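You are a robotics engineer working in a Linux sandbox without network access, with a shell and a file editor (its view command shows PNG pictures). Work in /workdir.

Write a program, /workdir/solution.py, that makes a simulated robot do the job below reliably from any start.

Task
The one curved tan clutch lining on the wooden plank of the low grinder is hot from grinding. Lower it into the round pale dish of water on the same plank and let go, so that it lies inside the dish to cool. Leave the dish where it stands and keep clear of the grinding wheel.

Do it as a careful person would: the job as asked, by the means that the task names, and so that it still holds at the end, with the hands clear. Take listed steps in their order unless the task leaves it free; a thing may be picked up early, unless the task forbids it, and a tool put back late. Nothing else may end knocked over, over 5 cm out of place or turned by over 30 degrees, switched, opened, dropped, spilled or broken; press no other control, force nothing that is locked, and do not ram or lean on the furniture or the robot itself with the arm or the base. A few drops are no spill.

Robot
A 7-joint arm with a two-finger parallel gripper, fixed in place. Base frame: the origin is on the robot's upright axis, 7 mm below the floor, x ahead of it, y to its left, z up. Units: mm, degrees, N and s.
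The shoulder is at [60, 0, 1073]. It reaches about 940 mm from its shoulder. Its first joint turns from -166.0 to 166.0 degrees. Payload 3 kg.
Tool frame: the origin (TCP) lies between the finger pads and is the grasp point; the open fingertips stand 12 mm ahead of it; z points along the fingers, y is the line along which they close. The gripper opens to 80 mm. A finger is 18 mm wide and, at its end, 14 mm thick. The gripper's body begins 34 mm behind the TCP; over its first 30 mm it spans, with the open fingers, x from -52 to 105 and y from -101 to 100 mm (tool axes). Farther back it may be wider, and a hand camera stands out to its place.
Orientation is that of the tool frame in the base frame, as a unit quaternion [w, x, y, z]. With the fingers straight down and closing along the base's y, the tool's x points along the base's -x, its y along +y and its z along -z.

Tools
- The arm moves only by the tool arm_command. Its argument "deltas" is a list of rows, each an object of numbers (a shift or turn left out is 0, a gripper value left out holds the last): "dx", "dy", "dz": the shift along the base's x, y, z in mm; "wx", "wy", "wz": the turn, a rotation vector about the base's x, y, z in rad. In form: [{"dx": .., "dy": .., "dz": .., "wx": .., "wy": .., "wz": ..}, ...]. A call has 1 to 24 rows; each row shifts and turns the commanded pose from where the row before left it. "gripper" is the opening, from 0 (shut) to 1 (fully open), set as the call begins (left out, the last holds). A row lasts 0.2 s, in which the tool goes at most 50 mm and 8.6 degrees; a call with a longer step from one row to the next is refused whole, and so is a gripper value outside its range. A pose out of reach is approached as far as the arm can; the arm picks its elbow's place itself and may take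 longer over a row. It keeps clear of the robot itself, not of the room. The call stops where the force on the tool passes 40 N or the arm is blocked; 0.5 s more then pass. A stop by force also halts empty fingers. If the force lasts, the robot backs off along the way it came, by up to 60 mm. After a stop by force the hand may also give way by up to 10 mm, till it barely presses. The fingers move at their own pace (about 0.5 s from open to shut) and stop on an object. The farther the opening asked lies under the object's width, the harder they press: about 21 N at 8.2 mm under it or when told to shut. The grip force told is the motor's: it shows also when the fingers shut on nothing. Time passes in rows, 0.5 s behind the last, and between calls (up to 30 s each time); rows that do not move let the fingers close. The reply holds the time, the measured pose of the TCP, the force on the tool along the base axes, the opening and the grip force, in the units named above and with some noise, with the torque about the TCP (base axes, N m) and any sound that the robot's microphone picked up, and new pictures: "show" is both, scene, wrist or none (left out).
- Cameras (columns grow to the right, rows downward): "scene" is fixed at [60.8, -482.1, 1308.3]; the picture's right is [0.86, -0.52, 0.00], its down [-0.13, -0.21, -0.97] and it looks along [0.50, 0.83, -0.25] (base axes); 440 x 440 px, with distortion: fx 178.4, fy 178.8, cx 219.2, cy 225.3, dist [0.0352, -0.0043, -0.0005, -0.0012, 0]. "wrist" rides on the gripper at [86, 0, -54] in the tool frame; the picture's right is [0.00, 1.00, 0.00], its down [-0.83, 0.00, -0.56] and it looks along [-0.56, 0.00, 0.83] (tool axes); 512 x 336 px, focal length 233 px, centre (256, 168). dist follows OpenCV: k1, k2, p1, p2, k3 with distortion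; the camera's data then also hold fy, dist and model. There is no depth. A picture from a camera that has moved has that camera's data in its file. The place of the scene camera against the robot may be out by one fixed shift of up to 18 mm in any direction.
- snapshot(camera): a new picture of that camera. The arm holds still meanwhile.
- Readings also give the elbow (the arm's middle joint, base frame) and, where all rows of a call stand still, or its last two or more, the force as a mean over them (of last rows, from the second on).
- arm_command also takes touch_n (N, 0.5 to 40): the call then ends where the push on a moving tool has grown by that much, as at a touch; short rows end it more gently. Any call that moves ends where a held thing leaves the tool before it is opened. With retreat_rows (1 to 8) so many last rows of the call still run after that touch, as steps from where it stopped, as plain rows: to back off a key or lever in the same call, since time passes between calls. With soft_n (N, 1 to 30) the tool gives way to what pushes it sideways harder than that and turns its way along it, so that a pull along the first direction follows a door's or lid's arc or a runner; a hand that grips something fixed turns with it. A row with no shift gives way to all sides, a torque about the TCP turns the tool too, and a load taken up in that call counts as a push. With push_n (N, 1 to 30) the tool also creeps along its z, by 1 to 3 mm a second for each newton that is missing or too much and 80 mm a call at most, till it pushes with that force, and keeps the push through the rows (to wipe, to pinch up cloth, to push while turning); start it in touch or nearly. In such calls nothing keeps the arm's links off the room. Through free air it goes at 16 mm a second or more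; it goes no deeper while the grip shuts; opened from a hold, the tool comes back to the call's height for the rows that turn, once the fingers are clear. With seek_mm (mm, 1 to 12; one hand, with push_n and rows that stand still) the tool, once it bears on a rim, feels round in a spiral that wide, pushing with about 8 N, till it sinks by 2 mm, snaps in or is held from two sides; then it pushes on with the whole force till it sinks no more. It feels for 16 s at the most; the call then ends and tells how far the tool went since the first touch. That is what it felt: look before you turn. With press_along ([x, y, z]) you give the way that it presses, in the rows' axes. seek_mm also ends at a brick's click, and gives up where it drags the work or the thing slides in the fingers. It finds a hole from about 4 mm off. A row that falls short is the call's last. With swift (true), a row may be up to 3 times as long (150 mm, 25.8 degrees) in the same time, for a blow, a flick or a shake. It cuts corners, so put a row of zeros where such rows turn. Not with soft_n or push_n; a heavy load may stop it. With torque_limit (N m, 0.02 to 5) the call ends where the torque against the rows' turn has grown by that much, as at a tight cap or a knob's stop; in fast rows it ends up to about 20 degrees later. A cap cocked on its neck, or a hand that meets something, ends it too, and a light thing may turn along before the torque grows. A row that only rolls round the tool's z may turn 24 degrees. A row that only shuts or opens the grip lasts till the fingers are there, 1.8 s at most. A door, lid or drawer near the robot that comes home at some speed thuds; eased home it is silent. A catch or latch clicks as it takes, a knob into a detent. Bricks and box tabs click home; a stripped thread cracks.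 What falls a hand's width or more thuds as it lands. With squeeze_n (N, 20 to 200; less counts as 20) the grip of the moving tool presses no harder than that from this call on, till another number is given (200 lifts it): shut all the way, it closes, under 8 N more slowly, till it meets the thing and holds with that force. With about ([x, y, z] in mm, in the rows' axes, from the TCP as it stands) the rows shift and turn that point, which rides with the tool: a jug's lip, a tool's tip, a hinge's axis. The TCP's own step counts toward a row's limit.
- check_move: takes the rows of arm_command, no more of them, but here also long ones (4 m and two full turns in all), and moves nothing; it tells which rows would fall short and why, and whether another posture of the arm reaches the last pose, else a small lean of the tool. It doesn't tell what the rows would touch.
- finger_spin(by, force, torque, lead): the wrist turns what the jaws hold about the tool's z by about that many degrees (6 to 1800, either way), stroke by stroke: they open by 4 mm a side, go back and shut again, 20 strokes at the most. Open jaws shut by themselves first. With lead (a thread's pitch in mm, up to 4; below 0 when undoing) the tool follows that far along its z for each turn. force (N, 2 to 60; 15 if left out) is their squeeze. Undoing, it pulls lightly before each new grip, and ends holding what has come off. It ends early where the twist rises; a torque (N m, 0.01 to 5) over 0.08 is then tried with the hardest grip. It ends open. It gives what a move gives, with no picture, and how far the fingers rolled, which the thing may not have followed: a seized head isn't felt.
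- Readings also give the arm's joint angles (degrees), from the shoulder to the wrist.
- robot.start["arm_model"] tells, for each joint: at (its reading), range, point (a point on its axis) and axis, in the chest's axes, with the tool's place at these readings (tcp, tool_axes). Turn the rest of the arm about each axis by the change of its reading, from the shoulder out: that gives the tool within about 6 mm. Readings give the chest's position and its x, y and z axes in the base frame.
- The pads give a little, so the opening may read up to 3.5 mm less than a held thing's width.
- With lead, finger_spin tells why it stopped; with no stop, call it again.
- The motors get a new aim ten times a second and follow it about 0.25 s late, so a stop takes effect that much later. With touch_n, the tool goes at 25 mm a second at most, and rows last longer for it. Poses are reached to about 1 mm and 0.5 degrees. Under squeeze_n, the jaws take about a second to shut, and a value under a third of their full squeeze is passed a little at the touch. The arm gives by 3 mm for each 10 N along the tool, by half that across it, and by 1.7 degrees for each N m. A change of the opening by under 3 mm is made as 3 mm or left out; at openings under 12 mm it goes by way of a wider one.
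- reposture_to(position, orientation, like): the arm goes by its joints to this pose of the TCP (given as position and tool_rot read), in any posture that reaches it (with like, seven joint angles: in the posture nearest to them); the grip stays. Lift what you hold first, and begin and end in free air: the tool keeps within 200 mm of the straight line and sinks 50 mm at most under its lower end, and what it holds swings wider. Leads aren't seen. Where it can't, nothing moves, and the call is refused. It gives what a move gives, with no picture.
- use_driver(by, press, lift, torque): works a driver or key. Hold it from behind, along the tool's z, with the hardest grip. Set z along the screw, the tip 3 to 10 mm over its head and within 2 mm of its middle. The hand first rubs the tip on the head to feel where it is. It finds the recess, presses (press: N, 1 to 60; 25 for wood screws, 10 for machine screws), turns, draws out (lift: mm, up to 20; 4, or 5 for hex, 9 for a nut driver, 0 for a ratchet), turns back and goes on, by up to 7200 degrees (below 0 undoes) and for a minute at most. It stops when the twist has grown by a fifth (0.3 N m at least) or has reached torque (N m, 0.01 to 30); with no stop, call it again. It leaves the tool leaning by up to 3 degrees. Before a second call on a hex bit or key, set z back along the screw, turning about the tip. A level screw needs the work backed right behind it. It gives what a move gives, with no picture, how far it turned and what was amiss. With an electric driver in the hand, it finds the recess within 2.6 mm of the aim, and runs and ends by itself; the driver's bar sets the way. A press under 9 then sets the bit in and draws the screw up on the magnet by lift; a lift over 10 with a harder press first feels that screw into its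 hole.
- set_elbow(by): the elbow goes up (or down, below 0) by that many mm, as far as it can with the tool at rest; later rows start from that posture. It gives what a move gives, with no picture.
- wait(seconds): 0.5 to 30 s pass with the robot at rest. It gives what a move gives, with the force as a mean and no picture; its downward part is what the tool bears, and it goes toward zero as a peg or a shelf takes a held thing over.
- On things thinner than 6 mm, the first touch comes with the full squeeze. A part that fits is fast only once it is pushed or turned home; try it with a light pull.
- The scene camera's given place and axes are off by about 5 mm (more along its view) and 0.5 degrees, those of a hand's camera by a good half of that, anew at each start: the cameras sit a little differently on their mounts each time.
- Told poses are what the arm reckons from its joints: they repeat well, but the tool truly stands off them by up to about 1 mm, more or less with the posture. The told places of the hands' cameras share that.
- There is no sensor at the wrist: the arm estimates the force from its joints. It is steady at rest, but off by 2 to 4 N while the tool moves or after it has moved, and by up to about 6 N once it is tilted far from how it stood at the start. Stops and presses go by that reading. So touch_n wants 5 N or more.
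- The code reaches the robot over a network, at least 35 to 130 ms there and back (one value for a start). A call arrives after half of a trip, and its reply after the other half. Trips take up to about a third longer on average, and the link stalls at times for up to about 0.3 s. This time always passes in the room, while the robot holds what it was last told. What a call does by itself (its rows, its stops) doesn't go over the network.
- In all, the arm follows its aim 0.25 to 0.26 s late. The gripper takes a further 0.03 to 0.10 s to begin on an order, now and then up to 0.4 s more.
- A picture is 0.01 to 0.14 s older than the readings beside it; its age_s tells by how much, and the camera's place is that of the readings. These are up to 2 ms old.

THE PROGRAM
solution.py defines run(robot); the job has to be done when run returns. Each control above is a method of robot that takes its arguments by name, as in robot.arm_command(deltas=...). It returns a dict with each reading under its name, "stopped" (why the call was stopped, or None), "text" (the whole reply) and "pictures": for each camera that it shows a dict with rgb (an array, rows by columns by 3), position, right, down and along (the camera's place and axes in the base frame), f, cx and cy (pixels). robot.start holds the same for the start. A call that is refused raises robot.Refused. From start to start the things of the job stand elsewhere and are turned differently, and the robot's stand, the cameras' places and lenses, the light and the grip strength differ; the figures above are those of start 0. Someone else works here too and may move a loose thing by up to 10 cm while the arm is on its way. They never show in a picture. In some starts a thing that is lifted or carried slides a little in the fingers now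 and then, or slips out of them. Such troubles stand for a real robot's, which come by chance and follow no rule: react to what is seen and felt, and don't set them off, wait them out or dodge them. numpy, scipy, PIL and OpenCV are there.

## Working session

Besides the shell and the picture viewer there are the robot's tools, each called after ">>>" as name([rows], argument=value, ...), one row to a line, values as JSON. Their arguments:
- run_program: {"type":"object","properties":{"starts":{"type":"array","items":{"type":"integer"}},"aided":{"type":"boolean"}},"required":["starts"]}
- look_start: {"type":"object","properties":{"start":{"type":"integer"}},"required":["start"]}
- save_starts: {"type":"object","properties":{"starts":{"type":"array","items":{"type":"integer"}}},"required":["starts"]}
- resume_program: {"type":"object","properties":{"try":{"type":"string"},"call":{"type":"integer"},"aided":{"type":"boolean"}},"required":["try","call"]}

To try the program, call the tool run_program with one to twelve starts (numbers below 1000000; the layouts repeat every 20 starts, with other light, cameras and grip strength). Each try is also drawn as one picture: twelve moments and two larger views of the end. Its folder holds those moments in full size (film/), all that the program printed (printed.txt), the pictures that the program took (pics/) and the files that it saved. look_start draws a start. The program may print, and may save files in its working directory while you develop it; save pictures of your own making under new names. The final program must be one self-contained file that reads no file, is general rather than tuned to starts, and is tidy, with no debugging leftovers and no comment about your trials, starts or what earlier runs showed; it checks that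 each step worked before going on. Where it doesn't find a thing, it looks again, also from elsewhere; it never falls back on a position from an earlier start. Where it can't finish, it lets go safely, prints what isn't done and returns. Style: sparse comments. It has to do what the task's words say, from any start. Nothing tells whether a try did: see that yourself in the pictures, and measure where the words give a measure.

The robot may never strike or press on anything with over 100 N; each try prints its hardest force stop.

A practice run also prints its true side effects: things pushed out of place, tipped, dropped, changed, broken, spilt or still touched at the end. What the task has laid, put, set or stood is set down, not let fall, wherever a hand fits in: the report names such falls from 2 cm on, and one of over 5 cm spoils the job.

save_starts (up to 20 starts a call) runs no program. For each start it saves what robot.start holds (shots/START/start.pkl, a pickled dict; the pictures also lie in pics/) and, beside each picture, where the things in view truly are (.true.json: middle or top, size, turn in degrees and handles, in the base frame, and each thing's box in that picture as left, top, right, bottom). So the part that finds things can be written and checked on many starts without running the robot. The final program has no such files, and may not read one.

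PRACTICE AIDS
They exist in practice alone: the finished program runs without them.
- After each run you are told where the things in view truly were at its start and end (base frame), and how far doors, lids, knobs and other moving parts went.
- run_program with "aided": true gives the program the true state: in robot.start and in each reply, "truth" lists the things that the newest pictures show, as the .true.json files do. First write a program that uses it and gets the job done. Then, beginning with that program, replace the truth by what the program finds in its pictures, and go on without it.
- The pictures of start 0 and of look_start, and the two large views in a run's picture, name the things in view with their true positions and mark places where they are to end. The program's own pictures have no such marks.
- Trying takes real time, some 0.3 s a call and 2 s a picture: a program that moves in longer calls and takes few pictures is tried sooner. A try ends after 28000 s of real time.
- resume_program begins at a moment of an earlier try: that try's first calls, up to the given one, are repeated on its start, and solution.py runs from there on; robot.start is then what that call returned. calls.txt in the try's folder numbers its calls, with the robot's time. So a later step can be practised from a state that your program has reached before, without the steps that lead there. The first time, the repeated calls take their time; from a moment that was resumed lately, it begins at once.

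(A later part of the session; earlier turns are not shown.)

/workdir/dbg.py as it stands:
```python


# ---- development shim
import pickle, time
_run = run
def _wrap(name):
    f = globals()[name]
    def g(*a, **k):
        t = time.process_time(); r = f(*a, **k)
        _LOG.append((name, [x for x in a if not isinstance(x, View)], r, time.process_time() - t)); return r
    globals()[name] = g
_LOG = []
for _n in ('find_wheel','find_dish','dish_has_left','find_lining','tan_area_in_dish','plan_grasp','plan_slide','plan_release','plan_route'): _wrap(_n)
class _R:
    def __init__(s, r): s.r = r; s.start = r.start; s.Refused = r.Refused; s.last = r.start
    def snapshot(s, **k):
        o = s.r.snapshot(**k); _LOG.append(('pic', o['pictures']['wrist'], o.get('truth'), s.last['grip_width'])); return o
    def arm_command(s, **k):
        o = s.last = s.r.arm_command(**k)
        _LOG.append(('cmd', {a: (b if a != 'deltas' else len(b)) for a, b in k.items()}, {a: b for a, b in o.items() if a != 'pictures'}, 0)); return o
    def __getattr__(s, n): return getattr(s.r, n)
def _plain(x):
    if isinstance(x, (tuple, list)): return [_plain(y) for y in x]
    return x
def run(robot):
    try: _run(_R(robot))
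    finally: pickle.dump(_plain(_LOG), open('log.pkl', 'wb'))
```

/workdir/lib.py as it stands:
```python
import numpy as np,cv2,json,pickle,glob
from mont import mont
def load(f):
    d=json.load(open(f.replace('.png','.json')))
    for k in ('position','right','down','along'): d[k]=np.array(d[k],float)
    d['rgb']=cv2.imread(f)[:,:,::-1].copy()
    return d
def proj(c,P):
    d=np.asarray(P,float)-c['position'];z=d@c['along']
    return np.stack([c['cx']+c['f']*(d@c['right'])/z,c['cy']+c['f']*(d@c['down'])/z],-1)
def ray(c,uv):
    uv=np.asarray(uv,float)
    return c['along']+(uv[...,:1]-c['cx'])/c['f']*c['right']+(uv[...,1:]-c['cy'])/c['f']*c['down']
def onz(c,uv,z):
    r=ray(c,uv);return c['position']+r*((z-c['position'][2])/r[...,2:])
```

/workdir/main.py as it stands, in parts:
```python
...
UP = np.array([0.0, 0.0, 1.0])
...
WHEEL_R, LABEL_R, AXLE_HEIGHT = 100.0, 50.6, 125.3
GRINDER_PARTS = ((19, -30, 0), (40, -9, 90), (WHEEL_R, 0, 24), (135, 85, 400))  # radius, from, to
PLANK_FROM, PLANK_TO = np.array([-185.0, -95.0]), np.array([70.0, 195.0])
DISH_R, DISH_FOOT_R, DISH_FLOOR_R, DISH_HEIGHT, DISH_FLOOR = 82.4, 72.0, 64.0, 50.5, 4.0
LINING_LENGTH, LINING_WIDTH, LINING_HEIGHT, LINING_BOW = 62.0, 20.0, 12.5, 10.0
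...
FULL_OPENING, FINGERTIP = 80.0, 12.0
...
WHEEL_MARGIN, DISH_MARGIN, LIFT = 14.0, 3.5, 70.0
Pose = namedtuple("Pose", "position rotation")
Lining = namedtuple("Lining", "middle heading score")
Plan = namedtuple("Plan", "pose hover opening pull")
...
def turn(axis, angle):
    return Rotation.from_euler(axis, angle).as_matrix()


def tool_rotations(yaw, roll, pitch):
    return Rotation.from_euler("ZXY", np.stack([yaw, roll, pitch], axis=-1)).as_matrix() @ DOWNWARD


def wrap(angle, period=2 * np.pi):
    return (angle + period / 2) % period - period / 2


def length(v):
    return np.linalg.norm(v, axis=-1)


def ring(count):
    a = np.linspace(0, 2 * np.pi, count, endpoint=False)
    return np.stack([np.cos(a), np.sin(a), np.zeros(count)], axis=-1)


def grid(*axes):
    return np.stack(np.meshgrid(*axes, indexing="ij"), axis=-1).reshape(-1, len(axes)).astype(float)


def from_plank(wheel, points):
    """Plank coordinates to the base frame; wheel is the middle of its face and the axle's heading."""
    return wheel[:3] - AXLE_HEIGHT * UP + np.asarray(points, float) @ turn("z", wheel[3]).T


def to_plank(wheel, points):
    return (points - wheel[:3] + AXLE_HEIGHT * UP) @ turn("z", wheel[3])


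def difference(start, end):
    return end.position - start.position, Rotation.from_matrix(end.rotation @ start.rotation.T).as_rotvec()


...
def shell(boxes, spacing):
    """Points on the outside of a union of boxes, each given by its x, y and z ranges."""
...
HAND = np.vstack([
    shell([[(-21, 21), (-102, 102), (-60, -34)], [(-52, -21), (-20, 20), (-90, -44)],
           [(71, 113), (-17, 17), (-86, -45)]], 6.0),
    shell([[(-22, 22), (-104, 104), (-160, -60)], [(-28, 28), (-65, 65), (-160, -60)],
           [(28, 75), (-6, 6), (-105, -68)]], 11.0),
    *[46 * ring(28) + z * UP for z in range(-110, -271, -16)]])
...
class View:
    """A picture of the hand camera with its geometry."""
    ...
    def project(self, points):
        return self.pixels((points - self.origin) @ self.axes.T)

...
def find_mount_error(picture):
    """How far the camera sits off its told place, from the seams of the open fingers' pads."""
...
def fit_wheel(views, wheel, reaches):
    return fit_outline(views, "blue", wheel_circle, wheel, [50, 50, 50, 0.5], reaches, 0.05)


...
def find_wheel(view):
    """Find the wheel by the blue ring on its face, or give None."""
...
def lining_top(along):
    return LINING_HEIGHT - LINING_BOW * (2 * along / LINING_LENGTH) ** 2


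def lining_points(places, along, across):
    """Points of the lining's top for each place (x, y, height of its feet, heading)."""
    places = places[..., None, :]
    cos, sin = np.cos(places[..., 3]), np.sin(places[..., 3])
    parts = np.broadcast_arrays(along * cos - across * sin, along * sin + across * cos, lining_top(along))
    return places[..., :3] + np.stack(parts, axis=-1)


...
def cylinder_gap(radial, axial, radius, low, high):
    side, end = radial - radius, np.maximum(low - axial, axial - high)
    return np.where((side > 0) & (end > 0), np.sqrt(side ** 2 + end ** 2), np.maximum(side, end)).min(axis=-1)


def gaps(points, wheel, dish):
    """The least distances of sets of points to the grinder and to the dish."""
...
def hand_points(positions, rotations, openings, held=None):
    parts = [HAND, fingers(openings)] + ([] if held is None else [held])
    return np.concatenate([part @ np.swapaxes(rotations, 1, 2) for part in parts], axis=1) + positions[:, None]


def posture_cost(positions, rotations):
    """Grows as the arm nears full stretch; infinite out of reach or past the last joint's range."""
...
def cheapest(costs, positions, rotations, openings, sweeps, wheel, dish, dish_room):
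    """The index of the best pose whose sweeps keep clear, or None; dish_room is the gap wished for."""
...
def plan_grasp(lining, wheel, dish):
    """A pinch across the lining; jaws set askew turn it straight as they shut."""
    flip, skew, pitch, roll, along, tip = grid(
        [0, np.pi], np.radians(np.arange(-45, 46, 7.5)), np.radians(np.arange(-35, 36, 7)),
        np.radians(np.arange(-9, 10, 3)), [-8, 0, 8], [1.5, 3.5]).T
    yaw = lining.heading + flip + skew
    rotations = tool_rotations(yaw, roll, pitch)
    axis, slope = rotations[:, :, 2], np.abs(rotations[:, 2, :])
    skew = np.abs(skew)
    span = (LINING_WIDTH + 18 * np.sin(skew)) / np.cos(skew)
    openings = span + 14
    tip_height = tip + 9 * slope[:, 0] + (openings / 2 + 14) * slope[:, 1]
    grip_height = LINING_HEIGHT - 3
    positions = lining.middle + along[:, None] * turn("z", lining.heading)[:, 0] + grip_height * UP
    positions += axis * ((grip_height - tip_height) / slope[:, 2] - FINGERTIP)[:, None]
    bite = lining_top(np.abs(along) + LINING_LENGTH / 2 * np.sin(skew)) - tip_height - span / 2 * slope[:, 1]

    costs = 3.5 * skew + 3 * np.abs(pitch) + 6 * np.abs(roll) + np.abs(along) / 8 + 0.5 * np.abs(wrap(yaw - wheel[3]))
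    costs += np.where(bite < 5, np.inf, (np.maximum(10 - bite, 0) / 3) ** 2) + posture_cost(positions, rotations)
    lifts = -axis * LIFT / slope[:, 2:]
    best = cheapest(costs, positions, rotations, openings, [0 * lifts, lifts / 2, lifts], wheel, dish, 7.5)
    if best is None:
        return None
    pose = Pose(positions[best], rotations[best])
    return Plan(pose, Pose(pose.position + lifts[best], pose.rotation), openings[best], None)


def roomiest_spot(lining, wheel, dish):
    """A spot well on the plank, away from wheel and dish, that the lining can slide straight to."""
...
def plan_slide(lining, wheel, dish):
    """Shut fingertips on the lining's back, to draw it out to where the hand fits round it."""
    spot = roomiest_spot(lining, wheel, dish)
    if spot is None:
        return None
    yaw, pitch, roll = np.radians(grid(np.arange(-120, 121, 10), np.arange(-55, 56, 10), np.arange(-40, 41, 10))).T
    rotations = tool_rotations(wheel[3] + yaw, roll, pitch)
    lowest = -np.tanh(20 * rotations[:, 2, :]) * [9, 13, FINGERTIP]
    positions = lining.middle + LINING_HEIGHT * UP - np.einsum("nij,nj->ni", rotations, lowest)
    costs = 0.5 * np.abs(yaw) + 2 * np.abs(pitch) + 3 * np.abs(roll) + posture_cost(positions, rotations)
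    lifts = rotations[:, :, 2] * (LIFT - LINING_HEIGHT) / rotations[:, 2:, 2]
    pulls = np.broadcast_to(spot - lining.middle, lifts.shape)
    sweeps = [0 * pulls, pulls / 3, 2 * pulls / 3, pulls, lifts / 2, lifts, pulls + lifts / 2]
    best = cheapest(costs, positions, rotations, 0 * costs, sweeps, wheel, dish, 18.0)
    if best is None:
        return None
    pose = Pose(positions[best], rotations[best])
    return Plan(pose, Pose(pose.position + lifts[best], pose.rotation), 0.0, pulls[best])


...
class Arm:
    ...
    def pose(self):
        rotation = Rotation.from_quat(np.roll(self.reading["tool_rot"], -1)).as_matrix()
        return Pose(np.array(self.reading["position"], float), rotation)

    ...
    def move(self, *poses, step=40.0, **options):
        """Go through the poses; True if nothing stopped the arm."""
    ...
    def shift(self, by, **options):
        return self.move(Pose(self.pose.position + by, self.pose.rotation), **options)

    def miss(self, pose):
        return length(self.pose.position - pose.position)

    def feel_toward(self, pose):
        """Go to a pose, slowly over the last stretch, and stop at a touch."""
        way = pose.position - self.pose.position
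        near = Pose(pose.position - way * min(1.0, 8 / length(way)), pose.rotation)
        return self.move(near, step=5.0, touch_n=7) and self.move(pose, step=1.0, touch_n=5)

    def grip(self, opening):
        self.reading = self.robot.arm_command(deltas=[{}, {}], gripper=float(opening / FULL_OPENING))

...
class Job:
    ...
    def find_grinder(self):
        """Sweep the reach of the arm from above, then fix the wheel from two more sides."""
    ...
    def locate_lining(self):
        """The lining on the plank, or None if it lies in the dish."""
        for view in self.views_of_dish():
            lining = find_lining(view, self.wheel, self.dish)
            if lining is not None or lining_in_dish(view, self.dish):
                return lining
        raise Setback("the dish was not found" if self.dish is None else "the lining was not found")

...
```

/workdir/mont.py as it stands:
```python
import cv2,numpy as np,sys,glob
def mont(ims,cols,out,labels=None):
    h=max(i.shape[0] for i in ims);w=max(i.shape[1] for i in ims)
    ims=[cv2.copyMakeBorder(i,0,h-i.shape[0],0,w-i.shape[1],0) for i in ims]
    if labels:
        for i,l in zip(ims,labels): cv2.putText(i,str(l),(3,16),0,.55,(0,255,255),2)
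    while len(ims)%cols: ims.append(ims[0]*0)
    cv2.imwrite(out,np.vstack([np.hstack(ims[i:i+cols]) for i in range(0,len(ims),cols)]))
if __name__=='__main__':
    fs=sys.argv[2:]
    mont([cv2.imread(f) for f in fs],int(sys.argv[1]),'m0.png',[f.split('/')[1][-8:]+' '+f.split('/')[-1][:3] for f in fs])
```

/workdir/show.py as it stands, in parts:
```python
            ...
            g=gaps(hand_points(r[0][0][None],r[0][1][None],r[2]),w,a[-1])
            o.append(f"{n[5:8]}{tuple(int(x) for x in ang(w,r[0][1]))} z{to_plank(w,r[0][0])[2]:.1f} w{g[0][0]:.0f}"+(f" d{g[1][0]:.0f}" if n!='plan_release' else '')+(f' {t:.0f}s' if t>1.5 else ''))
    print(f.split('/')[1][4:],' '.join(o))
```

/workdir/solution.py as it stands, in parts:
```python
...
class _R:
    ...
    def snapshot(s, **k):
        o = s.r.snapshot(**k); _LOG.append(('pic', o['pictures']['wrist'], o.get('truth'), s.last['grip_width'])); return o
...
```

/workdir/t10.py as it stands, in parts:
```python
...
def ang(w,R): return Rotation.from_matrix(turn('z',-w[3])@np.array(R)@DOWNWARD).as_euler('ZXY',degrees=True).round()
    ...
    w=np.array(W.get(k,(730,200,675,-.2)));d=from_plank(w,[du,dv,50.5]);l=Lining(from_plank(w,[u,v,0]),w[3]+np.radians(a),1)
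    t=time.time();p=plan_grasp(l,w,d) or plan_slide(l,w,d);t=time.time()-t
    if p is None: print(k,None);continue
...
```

```bash
cd /workdir; python3 - <<'EOF'
s=open('main.py').read()
s=s.replace("cheapest(costs, positions, rotations, 0 * costs, sweeps","cheapest(costs, positions, rotations, np.zeros(len(costs)), sweeps")
s=s.replace("[-8, 0, 8], [1.5, 3.5]).T","[-8, 0, 8], [1.2, 2.6]).T").replace("openings = span + 14","openings = span + 11")
s=s.replace("lowest = -np.tanh(20 * rotations[:, 2, :])","lowest = -np.tanh(20 * rotations[:, 2, :])").replace("np.arange(-55, 56, 10)","np.arange(-50, 51, 10)")
open('main.py','w').write(s)
EOF
python3 t10.py; cat > t11.py <<'EOF'
from main import *
np.set_printoptions(precision=1,suppress=True,linewidth=200)
LAY={0:(-48,-38,-28,-90,84),10:(-47,-64,-20,-90,86),14:(-30,10,58,-121,69)}
for k,(u,v,a,du,dv) in LAY.items():
    w=np.array((730,200,675,-.2));d=from_plank(w,[du,dv,50.5]);l=Lining(from_plank(w,[u,v,0]),w[3]+np.radians(a),1)
    s=roomiest_spot(l,w,d);print(k,None if s is None else to_plank(w,s))
    G=grid(np.arange(-120, 121, 10), np.arange(-60, 61, 10), np.arange(-40, 41, 10));yaw,pitch,roll=np.radians(G).T
    R=tool_rotations(w[3]+yaw,roll,pitch)
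    low=-np.tanh(20*R[:,2,:])*[9,13,12]
    for al in (0,-12):
        P=l.middle+al*turn('z',l.heading)[:,0]+lining_top(al)*UP-np.einsum("nij,nj->ni",R,low)
        X=hand_points(P,R,0.);a_,b=gaps(X,w,d);c=to_plank(w,X[:,:len(HAND)])[...,2].min(1)
        sc=np.minimum(np.minimum(a_-10,b),c-4)
        for i in np.argsort(-sc)[:4]: print('  ',al,G[i],np.array([a_[i],b[i],c[i]]))
EOF
python3 t11.py
```

```text
0 None
2 [ 42.   0. -14.] [25.4 42.5] 0.3 rel [ 30.   0. -20.] [-13.7  -2.6  10.4] 0.8 3
3 [ 30.  20. -20.] [25.1 17.6] 0.6 slide to [-92. -47.   0.] None 
5 [-63.   9.   0.] [22.4  7.5] 0.3 rel [-60.   0.   0.] [-0.  0.  1.] 0.5 1
7 [ 50.   0. -20.] [41.9 16.5] 0.4 slide to [-137.  -20.    0.] [-17.   6.   0.] rel [-30.   0.   0.] [-15.2 -25.5   0.7] 0.4 1
8 [ 47.   0. -21.] [24.4 11.1] 0.2 rel [ 15.   0. -10.] [-6.8 -1.5  5.8] 0.5 1
9 [ 10.  10. -10.] [27.9 18.7] 0.4 slide to [-137.  -32.    0.] [77.  0. -7.] rel [-0.  0. -5.] [-0.   0.   3.7] 0.7 3
10 None
14 None
15 [-2.  6. -7.] [20.   3.5] 0.2 rel [-0.  0. -5.] [0.  0.  1.8] 0.7 3
17 [-10.  20.   0.] [33.  16.7] 0.4 slide to [-137.  -44.    0.] [81.  0. -7.] rel [-0.  0. -5.] [-0.   0.   3.7] 0.5 1
19 [-10.  20.   0.] [26. 19.] 0.5 slide to [-137.  -38.    0.] [-42.   6.   0.] rel [-45.   0.   0.] [-0.   0.   0.7] 0.6 1
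0 [-137.  -47.    0.]
   0 [ 10. -30.  20.] [15.2 13.9  8.7]
   0 [  0. -30.  20.] [14.6 11.8  8.7]
   0 [-10. -30.  20.] [14.  10.3  8.7]
   0 [ 20. -30.  20.] [13.2 16.7  8.7]
   -12 [ 40. -30.  10.] [15.2  7.2  7.7]
   -12 [ 30. -30.  10.] [18.   5.3  7.7]
   -12 [ 20. -30.  10.] [16.2  3.7  7.7]
   -12 [ 20. -30.  20.] [16.6 11.5  7.2]
10 [-137.  -47.    0.]
   0 [ 20. -30.  10.] [16.6 11.3  9.2]
   0 [  0. -30.  10.] [19.1  8.3  9.2]
   0 [ 10. -30.  10.] [19.   9.4  9.2]
   0 [ 30. -30.  10.] [15.2 15.   9.2]
   -12 [-120.   50.   10.] [19.1 44.8 12.8]
   -12 [  0. -20.  20.] [18.1 23.8 17.3]
   -12 [  0. -20.  10.] [17.4 11.3 28. ]
   -12 [ 10. -20.  10.] [17.3 12.3 28. ]
14 [-101.  -47.    0.]
   0 [ 20. -40.  30.] [ -3.5 -13.1  -9.6]
   0 [ 30. -40.  30.] [-4.6 -0.5 -9.6]
   0 [ 30. -40.  20.] [ -3.6  -5.4 -10.7]
   0 [ 20. -40.   0.] [ -2.4 -10.5 -10.7]
   -12 [ 20. -30.  30.] [-3.1  0.6 -4.2]
   -12 [ 10. -30.  30.] [ -0.7 -13.1  -4.2]
   -12 [ 20. -40.  30.] [  4.8  -2.7 -11.1]
   -12 [ 40. -40.  30.] [ -2.1   0.9 -11.1]
```

```bash
cd /workdir; cat > t12.py <<'EOF'
from main import *
from lib import *
ims=[]
for f,k in (('runs/005_start14',1),('runs/005_start22',2),('runs/005_start27',0)):
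    log=pickle.load(open(f+'/log.pkl','rb'))
    er=find_mount_error(log[0]['pic']);vs=[View(e['pic'],er,80) for e in log]
    w=find_wheel(vs[0]);w,sh=fit_wheel(vs[:3],w,(12,6,3));print(sh)
    G=grid(np.arange(-220,120,.8),np.arange(-140,240,.8),[0]).reshape(425,475,3)
    uv=vs[k].project(from_plank(w,G)).astype(np.float32)
    im=cv2.remap(log[k]['pic']['rgb'][:,:,::-1].copy(),uv[...,0],uv[...,1],cv2.INTER_CUBIC)
    im=(255*(im/255)**.7).astype(np.uint8)
    for u in range(-200,101,50):
        for v in range(-100,201,50): cv2.circle(im,(int((v+140)/.8),int((u+220)/.8)),2,(0,0,255) if u or v else (0,255,0),-1)
    ims.append(im)
mont(ims,3,'m0.png')
EOF
python3 t12.py
```

```text
0.9351851851851852
0.9537037037037037
1.0
```

View /workdir/m0.png

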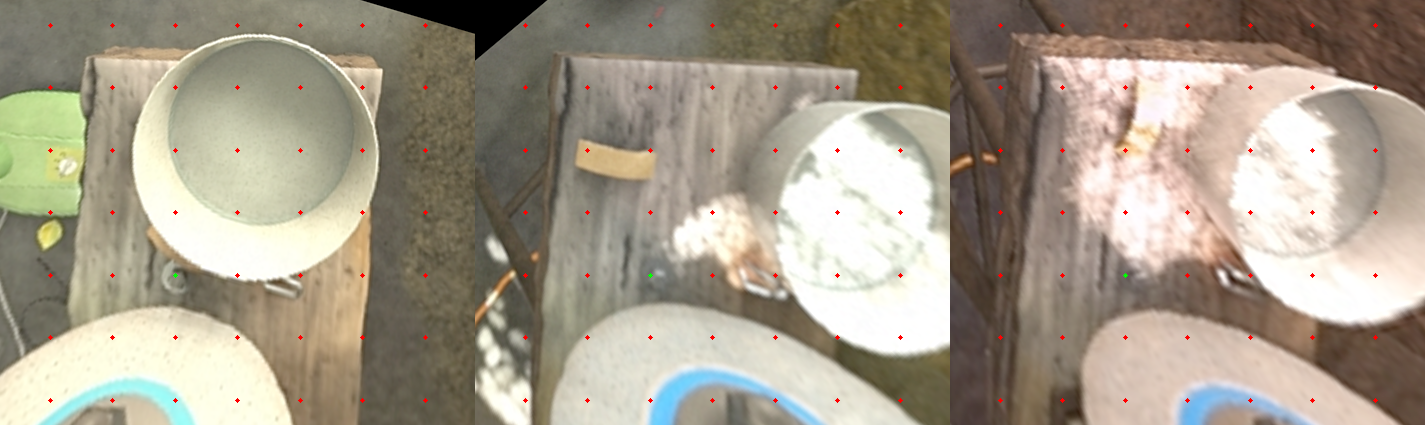

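```bash
cd /workdir; cat > t11.py <<'EOF'
import main
from main import *
from scipy.optimize import differential_evolution
np.set_printoptions(precision=1,suppress=True,linewidth=200)
main.HAND=HAND = np.vstack([
    shell([[(-18, 18), (-95, 95), (-41, -34)],[(-20, 20), (-101, 101), (-60, -38)], [(-52, -21), (-20, 20), (-88, -44)],
           [(71, 100), (-16, 16), (-86, -45)],[(90, 113), (-16, 16), (-80, -58)]], 6.0),
    shell([[(-21, 21), (-104, 104), (-160, -60)], [(-28, 28), (-55, 55), (-160, -60)],
           [(28, 75), (-6, 6), (-105, -68)]], 11.0),
    *[45 * ring(28) + z * UP for z in range(-116, -271, -16)]])
def plank_gap(X):
    d=np.stack([-180-X[...,0],np.maximum(-90-X[...,1],X[...,1]-172),X[...,2]],-1)
    return (length(np.maximum(d,0))+np.minimum(d.max(-1),0)).min(-1)
LAY={14:(-30,10,58,-121,69),0:(-48,-38,-28,-90,84),10:(-47,-64,-20,-90,86)}
for k,(u,v,a,du,dv) in LAY.items():
  w=np.array((0,0,AXLE_HEIGHT,0));d=from_plank(w,[du,dv,50.5]);l=Lining(from_plank(w,[u,v,0]),w[3]+np.radians(a),1)
  def ev(x):
    yaw,roll,pitch=np.radians(x[:3]);g,al=x[3:]
    R=tool_rotations(yaw,roll,pitch)
    low=-np.sign(R[:,2,:])*np.c_[9+0*g,13+g/2,12+0*g]
    P=l.middle+al[:,None]*turn('z',l.heading)[:,0]+lining_top(al)[:,None]*UP-np.einsum("nij,nj->ni",R,low)
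    X=hand_points(P,R,g);a_,b=gaps(X,w,d);c=plank_gap(X[:,:len(HAND)])
    return a_,b,c
  def f(x):
    a,b,c=ev(x);return -np.minimum(np.minimum(a-5,b),c)
  for gb in ((0,.1),(0,80)):
    for sb in (8,18):
      for yb in ((-130,-45),(-45,45),(45,140)):
        r=differential_evolution(f,[yb,(-60,60),(-70,70),gb,(-sb,sb)],vectorized=True,updating='deferred',maxiter=50,popsize=12,polish=False,seed=1)
        if r.fun<3: print(k,r.x,np.ravel(ev(r.x[:,None])))
EOF
python3 t11.py
```

```text
14 [ 21.8  31.4 -38.8   0.   -8. ] [ 2.9 -1.9 -2. ]
14 [ 15.6  32.1 -33.1   0.1 -18. ] [5.4 0.4 0.4]
14 [-120.7  -25.2   69.8   77.3   -6.9] [ 2.  -2.6 -2.8]
14 [ 44.7  35.3 -53.   79.6  -7.8] [ 4.4 -0.5 -0.3]
14 [-124.6  -25.2   65.8   79.9  -16.7] [ 3.5 -1.4 -1.4]
14 [ 20.3  31.9 -35.3   4.7 -17.4] [6.1 0.9 1. ]
14 [ 45.1  33.2 -48.5  79.9 -17.9] [8.  8.5 3.1]
0 [-117.1   -9.4   56.9    0.1   -1.8] [14.9 25.4  9.9]
0 [  2.2  32.2 -27.3   0.   -7.6] [22.8 17.8 17.8]
0 [ 61.6  -2.7 -68.6   0.    2.6] [20.2 38.8 15.3]
0 [-113.3    0.    65.1    0.     8. ] [15.  45.  10.1]
0 [  1.8  32.2 -27.3   0.   -7.1] [22.8 18.  17.8]
0 [ 70.2   8.9 -68.    0.   18. ] [21.4 43.7 16.4]
0 [-130.     6.8   67.3   74.7   -5.7] [20.5 31.5 15.2]
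0 [  2.   32.4 -27.4   0.3  -6.9] [22.8 18.1 17.8]
0 [ 45.4  -1.1 -65.4  67.4  -7.8] [26.7 25.6 21.6]
0 [-107.8  -20.3   63.5   77.    17.8] [18.9 18.  13.9]
0 [  1.8  32.2 -27.3   0.1  -7.3] [22.9 17.8 17.8]
0 [ 46.8  35.4 -43.9  79.8   4. ] [20.6 15.6 15.6]
10 [-106.    -6.5   66.7    0.     0.3] [32.7 59.4 27.7]
10 [ 44.9  -1.1 -53.    0.   -5. ] [33.9 28.9 28.9]
10 [ 64.3  11.8 -60.    0.   -2.3] [35.9 54.3 30.9]
10 [-106.8   -6.2   66.5    0.     0.9] [32.9 59.4 27.6]
10 [ -7.9  60.  -17.6   0.    1.7] [27.5 65.4 22.4]
10 [ 63.9  10.8 -60.2   0.1  -1.4] [36.  54.5 30.9]
10 [-104.4  -18.2   66.7   76.9    6.8] [35.  46.1 30.1]
10 [ 24.1  -0.1 -51.9  78.1  -3.7] [39.  33.7 33.6]
10 [ 69.9  15.9 -64.2  37.2   6.2] [36.  43.7 30.8]
10 [-105.2  -18.5   66.    79.     6.5] [35.1 44.8 30.2]
10 [ 25.1  -0.  -51.3  79.2  -6.3] [39.  34.  33.8]
10 [ 68.2  14.1 -63.   21.4   3.6] [35.8 47.9 30.8]
```

```bash
cd /workdir; cp main.py solution.py; cat >> solution.py <<'EOF'

np.set_printoptions(precision=1,suppress=True,linewidth=200)
def run(robot):
    job=Job(robot);job.find_grinder();l=job.locate_lining();arm=job.arm;w=job.wheel
    def truth():
        t=[t for t in robot.snapshot(camera='wrist')['truth'] if t['name']=='clutch lining'][0]
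        return np.r_[t['centre'][:2],l.middle[2]],wrap(np.radians(t['yaw']),np.pi)
    m,h=truth()
    for roll,pitch,g,al,d in ((0,0,0,0,-20),(0,-20,0,0,20),(20,-20,0,0,-20),(20,-20,0,0,20),(20,-20,0,-10,-20),(20,-20,0,-10,20),(20,-20,0,-18,-20),(20,-20,0,-18,20),(0,-20,0,-18,-20)):
        R=tool_rotations(w[3],*np.radians([roll,pitch]));ax=turn('z',h)[:,0]
        low=-np.tanh(20*R[2])*[9,13+g/2,12]
        P=m+al*ax+lining_top(al)*UP-R@low
        arm.move(Pose(P+UP*25,R));arm.grip(g)
        arm.feel_toward(Pose(P-5*UP,R));z=(arm.pose.position-P)[2]
        arm.shift(ax*d,step=3.,push_n=6,press_along=[0,0,-1]);e=arm.pose.position-P;F=arm.reading['contact_force'];st=arm.reading['stopped']
        arm.shift(UP*25)
        m2,h2=truth();print(roll,pitch,al,d,'touch',round(z,1),'tool',e@turn('z',h),F,'lining',(m2-m)@turn('z',h),round(np.degrees(h2-h)),st);m,h=m2,h2
    print(robot.check_move(deltas=[{'dz':10}]),robot.check_move(deltas=[{'dz':100},{'dx':400}]))
EOF
```

```text
(no output)
```

>>> run_program(starts=[1,21,41], aided=true)

```text
start 1: the program ran to its end; ended at 82 s after 74 calls; force stops 0; side effects: none; picture: runs/008_start1/film.png
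truly, at the start (base frame, mm): clutch lining middle [649.0, 96.0, 558.0], turned -5.0 degrees; water dish middle [710.0, 230.0, 577.0], turned 18.0 degrees
truly, at the end (base frame, mm): clutch lining middle [637.0, 99.0, 558.0], turned -6.0 degrees; water dish middle [710.0, 230.0, 577.0], turned 18.0 degrees; low grinder wheel middle [946.0, 50.0, 676.0], turned to -0.0 degrees (shut 0.0, open 360.0)
truly, parts that move: low grinder wheel turns from 0 (shut) to 360 (open) degrees: -0 at the start, -0 to -0 on the way, -0 at the end; low grinder switch turns from -12 (shut) to 12 (open) degrees: -12 at the start, -12 to -12 on the way, -12 at the end
0 0 0 -20 touch 0.6 tool [-16.6   0.2   0.6] [4.3, -0.7, 6.6] lining [-18.   -0.6   0. ] 0 None
0 -20 0 20 touch 0.9 tool [20.3  0.9  0.4] [-1.1, 2.6, 4.9] lining [19.   0.7  0. ] 0 None
20 -20 0 -20 touch 0.4 tool [-17.   -0.2   0.3] [2.7, 1.2, 6.9] lining [-18.   -0.6   0. ] 0 None
20 -20 0 20 touch 0.5 tool [19.5  0.6  0.4] [-2.7, 1.0, 5.5] lining [20.   0.7  0. ] 0 None
20 -20 -10 -20 touch 0.9 tool [-17.5   0.7   0.7] [3.6, 0.5, 6.6] lining [-19.1   0.3   0. ] 0 None
20 -20 -10 20 touch 0.7 tool [20.1  0.3  0.4] [0.9, 0.5, 4.2] lining [20.   0.7  0. ] 0 None
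20 -20 -18 -20 touch 0.8 tool [-17.4   0.2   1. ] [4.1, -0.7, 7.1] lining [-18.   -0.6   0. ] 0 None
20 -20 -18 20 touch 1.1 tool [19.7  0.5  0.9] [-2.2, -0.3, 4.6] lining [18.9  1.7  0. ] 0 None
0 -20 -18 -20 touch 1.7 tool [-17.    0.1   1.4] [5.0, 2.7, 4.7] lining [-17.   -0.5   0. ] -1 None
{'stopped': None, 'text': 'every row is in reach', 'every row is in reach': '', 'truth': [{'name': 'clutch lining', 'centre': [637.0, 99.0, 558.0], 'size': [62.0, 20.0, 13.0], 'yaw': -6.0, 'tilt': 0, 'foot_top_z': [551.0, 564.0]}, {'name': 'water dish', 'centre': [710.0, 230.0, 577.0], 'size': [164.0, 160.0, 51.0], 'yaw': 18.0, 'tilt': 0, 'foot_top_z': [551.0, 602.0]}, {'name': 'low grinder wheel', 'centre': [946.0, 50.0, 676.0], 'moves': 'turns', 'axis': [0.95, -0.3, 0.0], 'pivot': [775.0, 104.0, 676.0], 'now': -0.0, 'shut_open': [0.0, 360.0]}], 'pictures': {}} {'stopped': None, 'text': 'would fall short: row 2 (row 2: the arm is stretched; short by 130.0 mm and 0.0 degrees; no clear posture reaches the last pose from here)', 'would fall short': 'row 2 (row 2: the arm is stretched; short by 130.0 mm and 0.0 degrees; no clear posture reaches the last pose from here)', 'truth': [{'name': 'clutch lining', 'centre': [637.0, 99.0, 558.0], 'size': [62.0, 20.0, 13.0], 'yaw': -6.0, 'tilt': 0, 'foot_top_z': [551.0, 564.0]}, {'name': 'water dish', 'centre': [710.0, 230.0, 577.0], 'size': [164.0, 160.0, 51.0], 'yaw': 18.0, 'tilt': 0, 'foot_top_z': [551.0, 602.0]}, {'name': 'low grinder wheel', 'centre': [946.0, 50.0, 676.0], 'moves': 'turns', 'axis': [0.95, -0.3, 0.0], 'pivot': [775.0, 104.0, 676.0], 'now': -0.0, 'shut_open': [0.0, 360.0]}], 'pictures': {}}

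start 21: the program ran to its end; ended at 82 s after 74 calls; force stops 0; side effects: none; picture: runs/008_start21/film.png
truly, at the start (base frame, mm): clutch lining middle [649.0, 96.0, 554.0], turned -5.0 degrees; water dish middle [710.0, 231.0, 573.0], turned 18.0 degrees
truly, at the end (base frame, mm): clutch lining middle [631.0, 98.0, 554.0], turned -5.0 degrees; water dish middle [710.0, 231.0, 573.0], turned 18.0 degrees; low grinder wheel middle [946.0, 50.0, 673.0], turned to -0.0 degrees (shut 0.0, open 360.0)
truly, parts that move: low grinder wheel turns from 0 (shut) to 360 (open) degrees: -0 at the start, -0 to -0 on the way, -0 at the end; low grinder switch turns from -12 (shut) to 12 (open) degrees: -12 at the start, -12 to -12 on the way, -12 at the end
0 0 0 -20 touch 0.6 tool [-18.1  -0.7   0.6] [4.3, -1.4, 5.9] lining [-19.   -0.7   0. ] 0 None
0 -20 0 20 touch 0.5 tool [19.8  1.3  0.5] [0.1, 0.4, 4.8] lining [19.9  1.7  0. ] 0 None
20 -20 0 -20 touch 0.4 tool [-17.5   0.1   0.4] [7.2, -0.7, 6.3] lining [-19.   -0.7   0. ] 0 None
20 -20 0 20 touch 0.5 tool [19.8  0.3  0.3] [-1.5, 0.4, 3.9] lining [19.   0.7  0. ] 0 None
20 -20 -10 -20 touch 0.7 tool [-18.4  -0.5   0.6] [5.1, 2.7, 4.8] lining [-19.   -0.7   0. ] 0 None
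20 -20 -10 20 touch 0.8 tool [19.9  0.3  0.7] [-2.2, -0.5, 4.8] lining [19.1 -0.3  0. ] 0 None
20 -20 -18 -20 touch 1.2 tool [-18.2   0.7   1.1] [4.2, 0.8, 5.4] lining [-20.1   0.2   0. ] 0 None
20 -20 -18 20 touch 1.2 tool [20.8  0.1  1. ] [0.2, 0.4, 6.2] lining [20.   0.7  0. ] 0 None
0 -20 -18 -20 touch 1.5 tool [-18.2  -0.1   1.5] [3.6, -0.9, 7.1] lining [-19.   -0.7   0. ] 0 None
{'stopped': None, 'text': 'every row is in reach', 'every row is in reach': '', 'truth': [{'name': 'clutch lining', 'centre': [631.0, 98.0, 554.0], 'size': [62.0, 20.0, 13.0], 'yaw': -5.0, 'tilt': 0, 'foot_top_z': [548.0, 561.0]}, {'name': 'water dish', 'centre': [710.0, 231.0, 573.0], 'size': [164.0, 160.0, 51.0], 'yaw': 18.0, 'tilt': 0, 'foot_top_z': [548.0, 598.0]}, {'name': 'low grinder wheel', 'centre': [946.0, 50.0, 673.0], 'moves': 'turns', 'axis': [0.95, -0.3, 0.0], 'pivot': [775.0, 104.0, 673.0], 'now': -0.0, 'shut_open': [0.0, 360.0]}], 'pictures': {}} {'stopped': None, 'text': 'would fall short: row 2 (row 2: the arm is stretched; short by 127.0 mm and 0.0 degrees; no clear posture reaches the last pose from here)', 'would fall short': 'row 2 (row 2: the arm is stretched; short by 127.0 mm and 0.0 degrees; no clear posture reaches the last pose from here)', 'truth': [{'name': 'clutch lining', 'centre': [631.0, 98.0, 554.0], 'size': [62.0, 20.0, 13.0], 'yaw': -5.0, 'tilt': 0, 'foot_top_z': [548.0, 561.0]}, {'name': 'water dish', 'centre': [710.0, 231.0, 573.0], 'size': [164.0, 160.0, 51.0], 'yaw': 18.0, 'tilt': 0, 'foot_top_z': [548.0, 598.0]}, {'name': 'low grinder wheel', 'centre': [946.0, 50.0, 673.0], 'moves': 'turns', 'axis': [0.95, -0.3, 0.0], 'pivot': [775.0, 104.0, 673.0], 'now': -0.0, 'shut_open': [0.0, 360.0]}], 'pictures': {}}

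start 41: the program ran to its end; ended at 90 s after 74 calls; force stops 0; side effects: none; picture: runs/008_start41/film.png
truly, at the start (base frame, mm): clutch lining middle [649.0, 96.0, 548.0], turned -5.0 degrees; water dish middle [710.0, 230.0, 566.0], turned 18.0 degrees; fan rotor middle [702.0, -434.0, 526.0], turned to 0.0 degrees (shut 0.0, open 360.0)
truly, at the end (base frame, mm): clutch lining middle [631.0, 101.0, 548.0], turned -5.0 degrees; water dish middle [710.0, 230.0, 566.0], turned 18.0 degrees; low grinder wheel middle [946.0, 50.0, 666.0], turned to -0.0 degrees (shut 0.0, open 360.0)
truly, parts that move: fan rotor turns from 0 (shut) to 360 (open) degrees: 0 at the start, 0 to 0 on the way, 0 at the end; low grinder wheel turns from 0 (shut) to 360 (open) degrees: -0 at the start, -0 to -0 on the way, -0 at the end; low grinder switch turns from -12 (shut) to 12 (open) degrees: -12 at the start, -12 to -12 on the way, -12 at the end
0 0 0 -20 touch -0.6 tool [-17.3   0.5  -0.8] [2.2, -1.1, 8.1] lining [-18.1   0.4   0. ] 0 None
0 -20 0 20 touch -0.4 tool [18.9  0.2 -0.8] [-2.3, 0.7, 4.7] lining [18.   0.6  0. ] 1 None
20 -20 0 -20 touch -0.8 tool [-17.6   0.7  -0.9] [2.2, -1.2, 7.5] lining [-20.1   0.6   0. ] -1 None
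20 -20 0 20 touch -0.6 tool [20.1  1.8 -0.9] [1.0, -1.7, 4.9] lining [18.9  1.7  0. ] 0 None
20 -20 -10 -20 touch -0.5 tool [-18.1  -0.   -0.4] [2.0, -1.5, 5.2] lining [-19.   -0.7   0. ] 0 None
20 -20 -10 20 touch -0.4 tool [20.   0.4 -0.3] [-1.1, -3.2, 4.8] lining [19.   0.7  0. ] 0 None
20 -20 -18 -20 touch -0.4 tool [-18.8  -0.2  -0.4] [1.8, -1.5, 5.2] lining [-19.   -0.7   0. ] 0 None
20 -20 -18 20 touch -0.1 tool [20.3  1.1 -0.2] [-1.6, -1.6, 7.4] lining [20.   0.7  0. ] 0 None
0 -20 -18 -20 touch 0.3 tool [-18.    0.6  -0.1] [2.9, 0.2, 5.5] lining [-18.1   0.4   0. ] 0 None
{'stopped': None, 'text': 'every row is in reach', 'every row is in reach': '', 'truth': [{'name': 'clutch lining', 'centre': [631.0, 101.0, 548.0], 'size': [62.0, 20.0, 13.0], 'yaw': -5.0, 'tilt': 0, 'foot_top_z': [541.0, 554.0]}, {'name': 'water dish', 'centre': [710.0, 230.0, 566.0], 'size': [164.0, 160.0, 51.0], 'yaw': 18.0, 'tilt': 0, 'foot_top_z': [541.0, 592.0]}, {'name': 'low grinder wheel', 'centre': [946.0, 50.0, 666.0], 'moves': 'turns', 'axis': [0.95, -0.3, 0.0], 'pivot': [775.0, 104.0, 666.0], 'now': -0.0, 'shut_open': [0.0, 360.0]}], 'pictures': {}} {'stopped': None, 'text': 'would fall short: row 2 (row 2: the arm is stretched; short by 129.0 mm and 0.0 degrees; no clear posture reaches the last pose from here)', 'would fall short': 'row 2 (row 2: the arm is stretched; short by 129.0 mm and 0.0 degrees; no clear posture reaches the last pose from here)', 'truth': [{'name': 'clutch lining', 'centre': [631.0, 101.0, 548.0], 'size': [62.0, 20.0, 13.0], 'yaw': -5.0, 'tilt': 0, 'foot_top_z': [541.0, 554.0]}, {'name': 'water dish', 'centre': [710.0, 230.0, 566.0], 'size': [164.0, 160.0, 51.0], 'yaw': 18.0, 'tilt': 0, 'foot_top_z': [541.0, 592.0]}, {'name': 'low grinder wheel', 'centre':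 [946.0, 50.0, 666.0], 'moves': 'turns', 'axis': [0.95, -0.3, 0.0], 'pivot': [775.0, 104.0, 666.0], 'now': -0.0, 'shut_open': [0.0, 360.0]}], 'pictures': {}}
```

```bash
cd /workdir; cat > ed.py <<'EOF'
import re
class Ed:
    def __enter__(s): s.t=open('main.py').read();return s
    def __exit__(s,e,*a):
        if e is None: open('main.py','w').write(s.t);open('solution.py','w').write(s.t+open('dbg.py').read())
    def sub(s,a,b):
        assert s.t.count(a)==1,(s.t.count(a),a);s.t=s.t.replace(a,b)
    def fn(s,name,new,indent=''):
        m=re.search(r'^%sdef %s\(.*?(?=\n+(?:%s|)[^\s])'%(indent,name,indent),s.t,re.S|re.M);assert m,name
        s.t=s.t[:m.start()]+new.strip('\n')+s.t[m.end():]
EOF
python3 - <<'EOF'
from ed import Ed
with Ed() as e:
    e.sub("import least_squares","import differential_evolution, least_squares")
    e.sub("np.array([-185.0, -95.0]), np.array([70.0, 195.0])","np.array([-180.0, -90.0]), np.array([70.0, 172.0])")
    e.sub('''    shell([[(-21, 21), (-102, 102), (-60, -34)], [(-52, -21), (-20, 20), (-90, -44)],
           [(71, 113), (-17, 17), (-86, -45)]], 6.0),
    shell([[(-22, 22), (-104, 104), (-160, -60)], [(-28, 28), (-65, 65), (-160, -60)],
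           [(28, 75), (-6, 6), (-105, -68)]], 11.0),
    *[46 * ring(28) + z * UP for z in range(-110, -271, -16)]])''','''    shell([[(-18, 18), (-95, 95), (-41, -34)], [(-20, 20), (-101, 101), (-60, -38)],
           [(-52, -20), (-20, 20), (-88, -44)],
           [(71, 100), (-16, 16), (-86, -45)], [(90, 113), (-16, 16), (-80, -58)]], 6.0),
    shell([[(-21, 21), (-104, 104), (-160, -60)], [(-29, 29), (-55, 55), (-160, -60)],
           [(29, 75), (-6, 6), (-105, -68)]], 11.0),
    *[45 * ring(28) + z * UP for z in range(-116, -271, -16)]])''')
    e.sub("WHEEL_MARGIN, DISH_MARGIN, LIFT = 14.0, 3.5, 70.0",'''# Gaps between the hand and the grinder, the dish and the plank: the least allowed and the wished.
GRASP_GAPS = np.array([[14.0, 3.5, 6.0], [30.0, 7.5, 12.0]])
SLIDE_GAPS = np.array([[6.0, 3.0, 1.0], [30.0, 18.0, 12.0]])
RELEASE_GAPS = np.array([[10.0, -200.0, 6.0], [30.0, -100.0, 12.0]])
ROUTE_GAPS = np.array([22.0, 12.0, 12.0])
RIM_GAP, LIFT = 3.5, 70.0''')
    e.sub("on_rim = DISH_MARGIN -","on_rim = RIM_GAP -")
    e.fn('gaps','''
def gaps(points, wheel, dish):
    """The least distances of the hand's points to the grinder, the dish and (without the fingers) the plank."""
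    u, v, h = np.moveaxis(to_plank(wheel, points), -1, 0).astype(np.float32, order="C")
    radial = np.sqrt(v ** 2 + (h - AXLE_HEIGHT) ** 2)
    to_grinder = np.min([cylinder_gap(radial, u, *part) for part in GRINDER_PARTS], axis=0)
    dish_u, dish_v, _ = to_plank(wheel, dish).tolist()
    radius = DISH_FOOT_R + np.clip(h / DISH_HEIGHT, 0, 1) * (DISH_R - DISH_FOOT_R)
    to_dish = cylinder_gap(np.sqrt((u - dish_u) ** 2 + (v - dish_v) ** 2), h, radius, -np.inf, DISH_HEIGHT)
    beyond_edge = np.maximum(float(PLANK_FROM[0]) - u, float(PLANK_FROM[1]) - v)
    to_wood = cylinder_gap(beyond_edge[..., :len(HAND)], h[..., :len(HAND)], 0, -np.inf, 0)
    return np.stack([to_grinder, to_dish, to_wood], axis=-1)


def crowding(found, limits):
    """0 where all gaps are as wished, over 1 where one is under the least allowed."""
    least, wished = limits
    return np.maximum((wished - found) / (wished - least), 0)
''')
    e.fn('cheapest','''
def cheapest(costs, positions, rotations, openings, lifts, wheel, dish, limits):
    """The index of the best pose that keeps its gaps all along its lift, or None."""
    best, best_cost = None, np.inf
    order = np.argsort(costs)
    for first in range(0, len(order), 32):
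        batch = order[first:first + 32]
        if costs[batch[0]] >= best_cost:
            break
        points, total = hand_points(positions[batch], rotations[batch], openings[batch]), costs[batch]
        for part in (0.0, 0.25, 0.6, 1.0):
            tight = crowding(gaps(points + part * lifts[batch, None], wheel, dish), limits)
            total = np.maximum(total, costs[batch] + np.where(tight > 1, np.inf, 3 * tight ** 2).sum(axis=1))
            keep = total < best_cost
            batch, points, total = batch[keep], points[keep], total[keep]
        if len(batch):
            best, best_cost = batch[total.argmin()], total.min()
    return best
''')
    e.sub("openings, [0 * lifts, lifts / 2, lifts], wheel, dish, 7.5)","openings, lifts, wheel, dish, GRASP_GAPS)")
    e.sub("opening), [0 * lifts, lifts / 2, lifts], wheel, dish, None)","opening), lifts, wheel, dish, RELEASE_GAPS)")
    e.fn('roomiest_spot','''
def plan_pull(lining, hand, wheel, dish):
    """The shift to the roomiest spot, well on the plank, that lining and hand can slide straight to."""
    heading = lining.heading - wheel[3]
    extent = np.abs(turn("z", heading)[:2, :2]) @ [LINING_LENGTH / 2, LINING_WIDTH / 2]
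    spots = grid(*map(np.arange, PLANK_FROM + extent + 18, PLANK_TO - extent - 18, (6, 6)), [0.0])
    start, bowl = to_plank(wheel, lining.middle), to_plank(wheel, dish) * [1, 1, 0]
    passing = length(np.linspace(start, spots, 12) - bowl).min(axis=0)
    spots = spots[(passing > min(length(start - bowl) - 3, 108)) & (length(spots - start) > 15)]
    lack = np.maximum(145 + spots[:, 0], 0) ** 2 + 4 * np.maximum(145 - length(spots - bowl), 0) ** 2
    wanted = np.minimum(gaps(hand, wheel, dish) - 0.5, SLIDE_GAPS.mean(axis=0))
    for spot in spots[np.argsort(lack + 3 * length(spots - start))]:
        pull = from_plank(wheel, spot) - lining.middle
        if np.all(gaps(hand + np.linspace(0.2 * pull, pull, 5)[:, None], wheel, dish) > wanted):
            return pull
    return None
''')
    e.fn('plan_slide','''
def plan_slide(lining, wheel, dish):
    """A fingertip on the lining's back, to draw it out to where the hand fits round it."""
    def poses(yaw, roll, pitch, opening, along):
        rotations = tool_rotations(wheel[3] + yaw, roll, pitch)
        lowest = -np.tanh(20 * rotations[:, 2, :]) * [9, 13, FINGERTIP]
        lowest[:, 1] = np.where(opening > 0, np.copysign(opening / 2 + 7, lowest[:, 1]) + lowest[:, 1] / 2, lowest[:, 1])
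        touches = lining_points(np.r_[lining.middle, lining.heading], along, 0.0)
        lifts = rotations[:, :, 2] * (LIFT - LINING_HEIGHT) / rotations[:, 2:, 2]
        return touches - np.einsum("nij,nj->ni", rotations, lowest), rotations, np.maximum(opening, 0), lifts

    def tightness(positions, rotations, openings, lifts, parts):
        points = hand_points(positions, rotations, openings)
        return crowding(np.min([gaps(points + part * lifts[:, None], wheel, dish) for part in parts], axis=0), SLIDE_GAPS)

    def cost(options):
        found = poses(*options)
        tight = tightness(*found, (0.0, 0.3))
        awkward = [0.5, 2.0, 1.5, 0.0, 0.06] @ np.abs(options) + np.sqrt(found[2]) / 6
        return awkward + np.minimum(posture_cost(*found[:2]), 500) + np.sum(6 * tight ** 2 + 60 * np.maximum(tight - 0.95, 0), axis=1)

    results = [differential_evolution(cost, [yaws, (-0.7, 0.7), (-1.05, 1.05), (-40, FULL_OPENING), (-21, 21)], maxiter=45,
                                      popsize=8, seed=0, polish=False, vectorized=True, updating="deferred")
               for yaws in ((-2.1, -0.6), (-0.6, 0.6), (0.6, 2.1))]
    for result in sorted(results, key=lambda result: result.fun):
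        found = poses(*result.x[:, None])
        if tightness(*found, np.linspace(0, 1, 12)).max() > 1 or np.isinf(posture_cost(*found[:2])[0]):
            continue
        pull = plan_pull(lining, hand_points(*found[:3]), wheel, dish)
        if pull is not None:
            position, rotation, opening, lift = (part[0] for part in found)
            return Plan(Pose(position, rotation), Pose(position + lift, rotation), opening, pull)
    return None
''')
    e.sub("return np.min(gaps(points, wheel, dish), axis=1)","return gaps(points, wheel, dish).min(axis=0)")
    e.sub("np.min([[22.0, 12.0], least_gaps","np.min([ROUTE_GAPS, least_gaps")
    e.sub("if not arrived or self.arm.miss(goal) > 8:","if not arrived or self.arm.miss(goal) > 6 or length(difference(self.arm.pose, goal)[1]) > 0.04:")
EOF
sed -i 's/w{g\[0\]\[0\]:.0f}/w{g[0,0]:.0f}/; s/d{g\[1\]\[0\]:.0f}/d{g[0,1]:.0f}/' show.py
python3 - <<'EOF'
s=open('/workdir/t10.py').read()
s=s[:s.index("    t=time.time();p=plan_grasp")]+'''    print(k,end=' ')
    for _ in range(4):
        t=time.time();p=plan_grasp(l,w,d) or plan_slide(l,w,d);t=time.time()-t
        if p is None: print(None,end='');break
        print(ang(w,p.pose.rotation),round(p.opening),np.ravel(gaps(hand_points(p.pose[0][None],p.pose[1][None],p.opening),w,d)),f'{t:.1f}s',end=' ')
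        if p.pull is None: break
        l=l._replace(middle=l.middle+p.pull);print('->',to_plank(w,l.middle)[:2],end=' ')
    print()
'''
open('/workdir/t10.py','w').write(s)
EOF
python3 t10.py
```

```text
0 [  3.  32. -32.] 0 [25.3 18.8 11.5] 2.6s -> [-129.9  -48.6] [-28.   6.   0.] 31 [38.1  5.7 44.2] 0.1s 
2 [ 42.   0. -14.] 50 [26.3 44.8 34.8] 0.2s 
3 [  0.  25. -14.] 0 [28.4 17.5 40.9] 2.3s -> [-130.4  -59.9] [-4.  9.  0.] 31 [64.2  5.4 46.8] 0.1s 
5 [-63.   9.   0.] 31 [22.9  8.3 43.4] 0.2s 
7 [ 57.  -0. -16.] 0 [30.5 17.4 43. ] 2.2s -> [-129.4  -29.4] [-17.   6.   0.] 31 [51.3  7.  43. ] 0.0s 
8 [ 47.   0. -21.] 44 [25.4 13.7 29.5] 0.2s 
9 [-19.  13.   1.] 0 [28.9 21.8 42.9] 2.8s -> [-143.4  -33.4] [ 84.   0. -14.] 40 [32.  33.6 43.7] 0.1s 
10 [ 43.   2. -41.] 0 [29.1 17.8 22. ] 2.7s -> [-129.4  -52. ] [-20.   6.   0.] 31 [48.9  6.4 45.3] 0.0s 
14 [ 43.  32. -46.] 80 [7.4 7.4 6.3] 2.7s -> [-77.1 -40.4] [ 58.   0. -35.] 31 [25.2  6.  26.9] 0.2s 
15 [-2.  6. -7.] 31 [19.7  3.7 45.1] 0.3s 
17 [-3. 20.  0.] 0 [29.1 17.7 39. ] 2.5s -> [-148.8  -40.1] [96. -3.  0.] 31 [22.1 11.4 47. ] 0.0s 
19 [-10.  19.   1.] 0 [27.8 18.  39.3] 2.7s -> [-132.3  -43.8] [-42.   6.   0.] 31 [23.8  6.6 43.3] 0.1s 
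```

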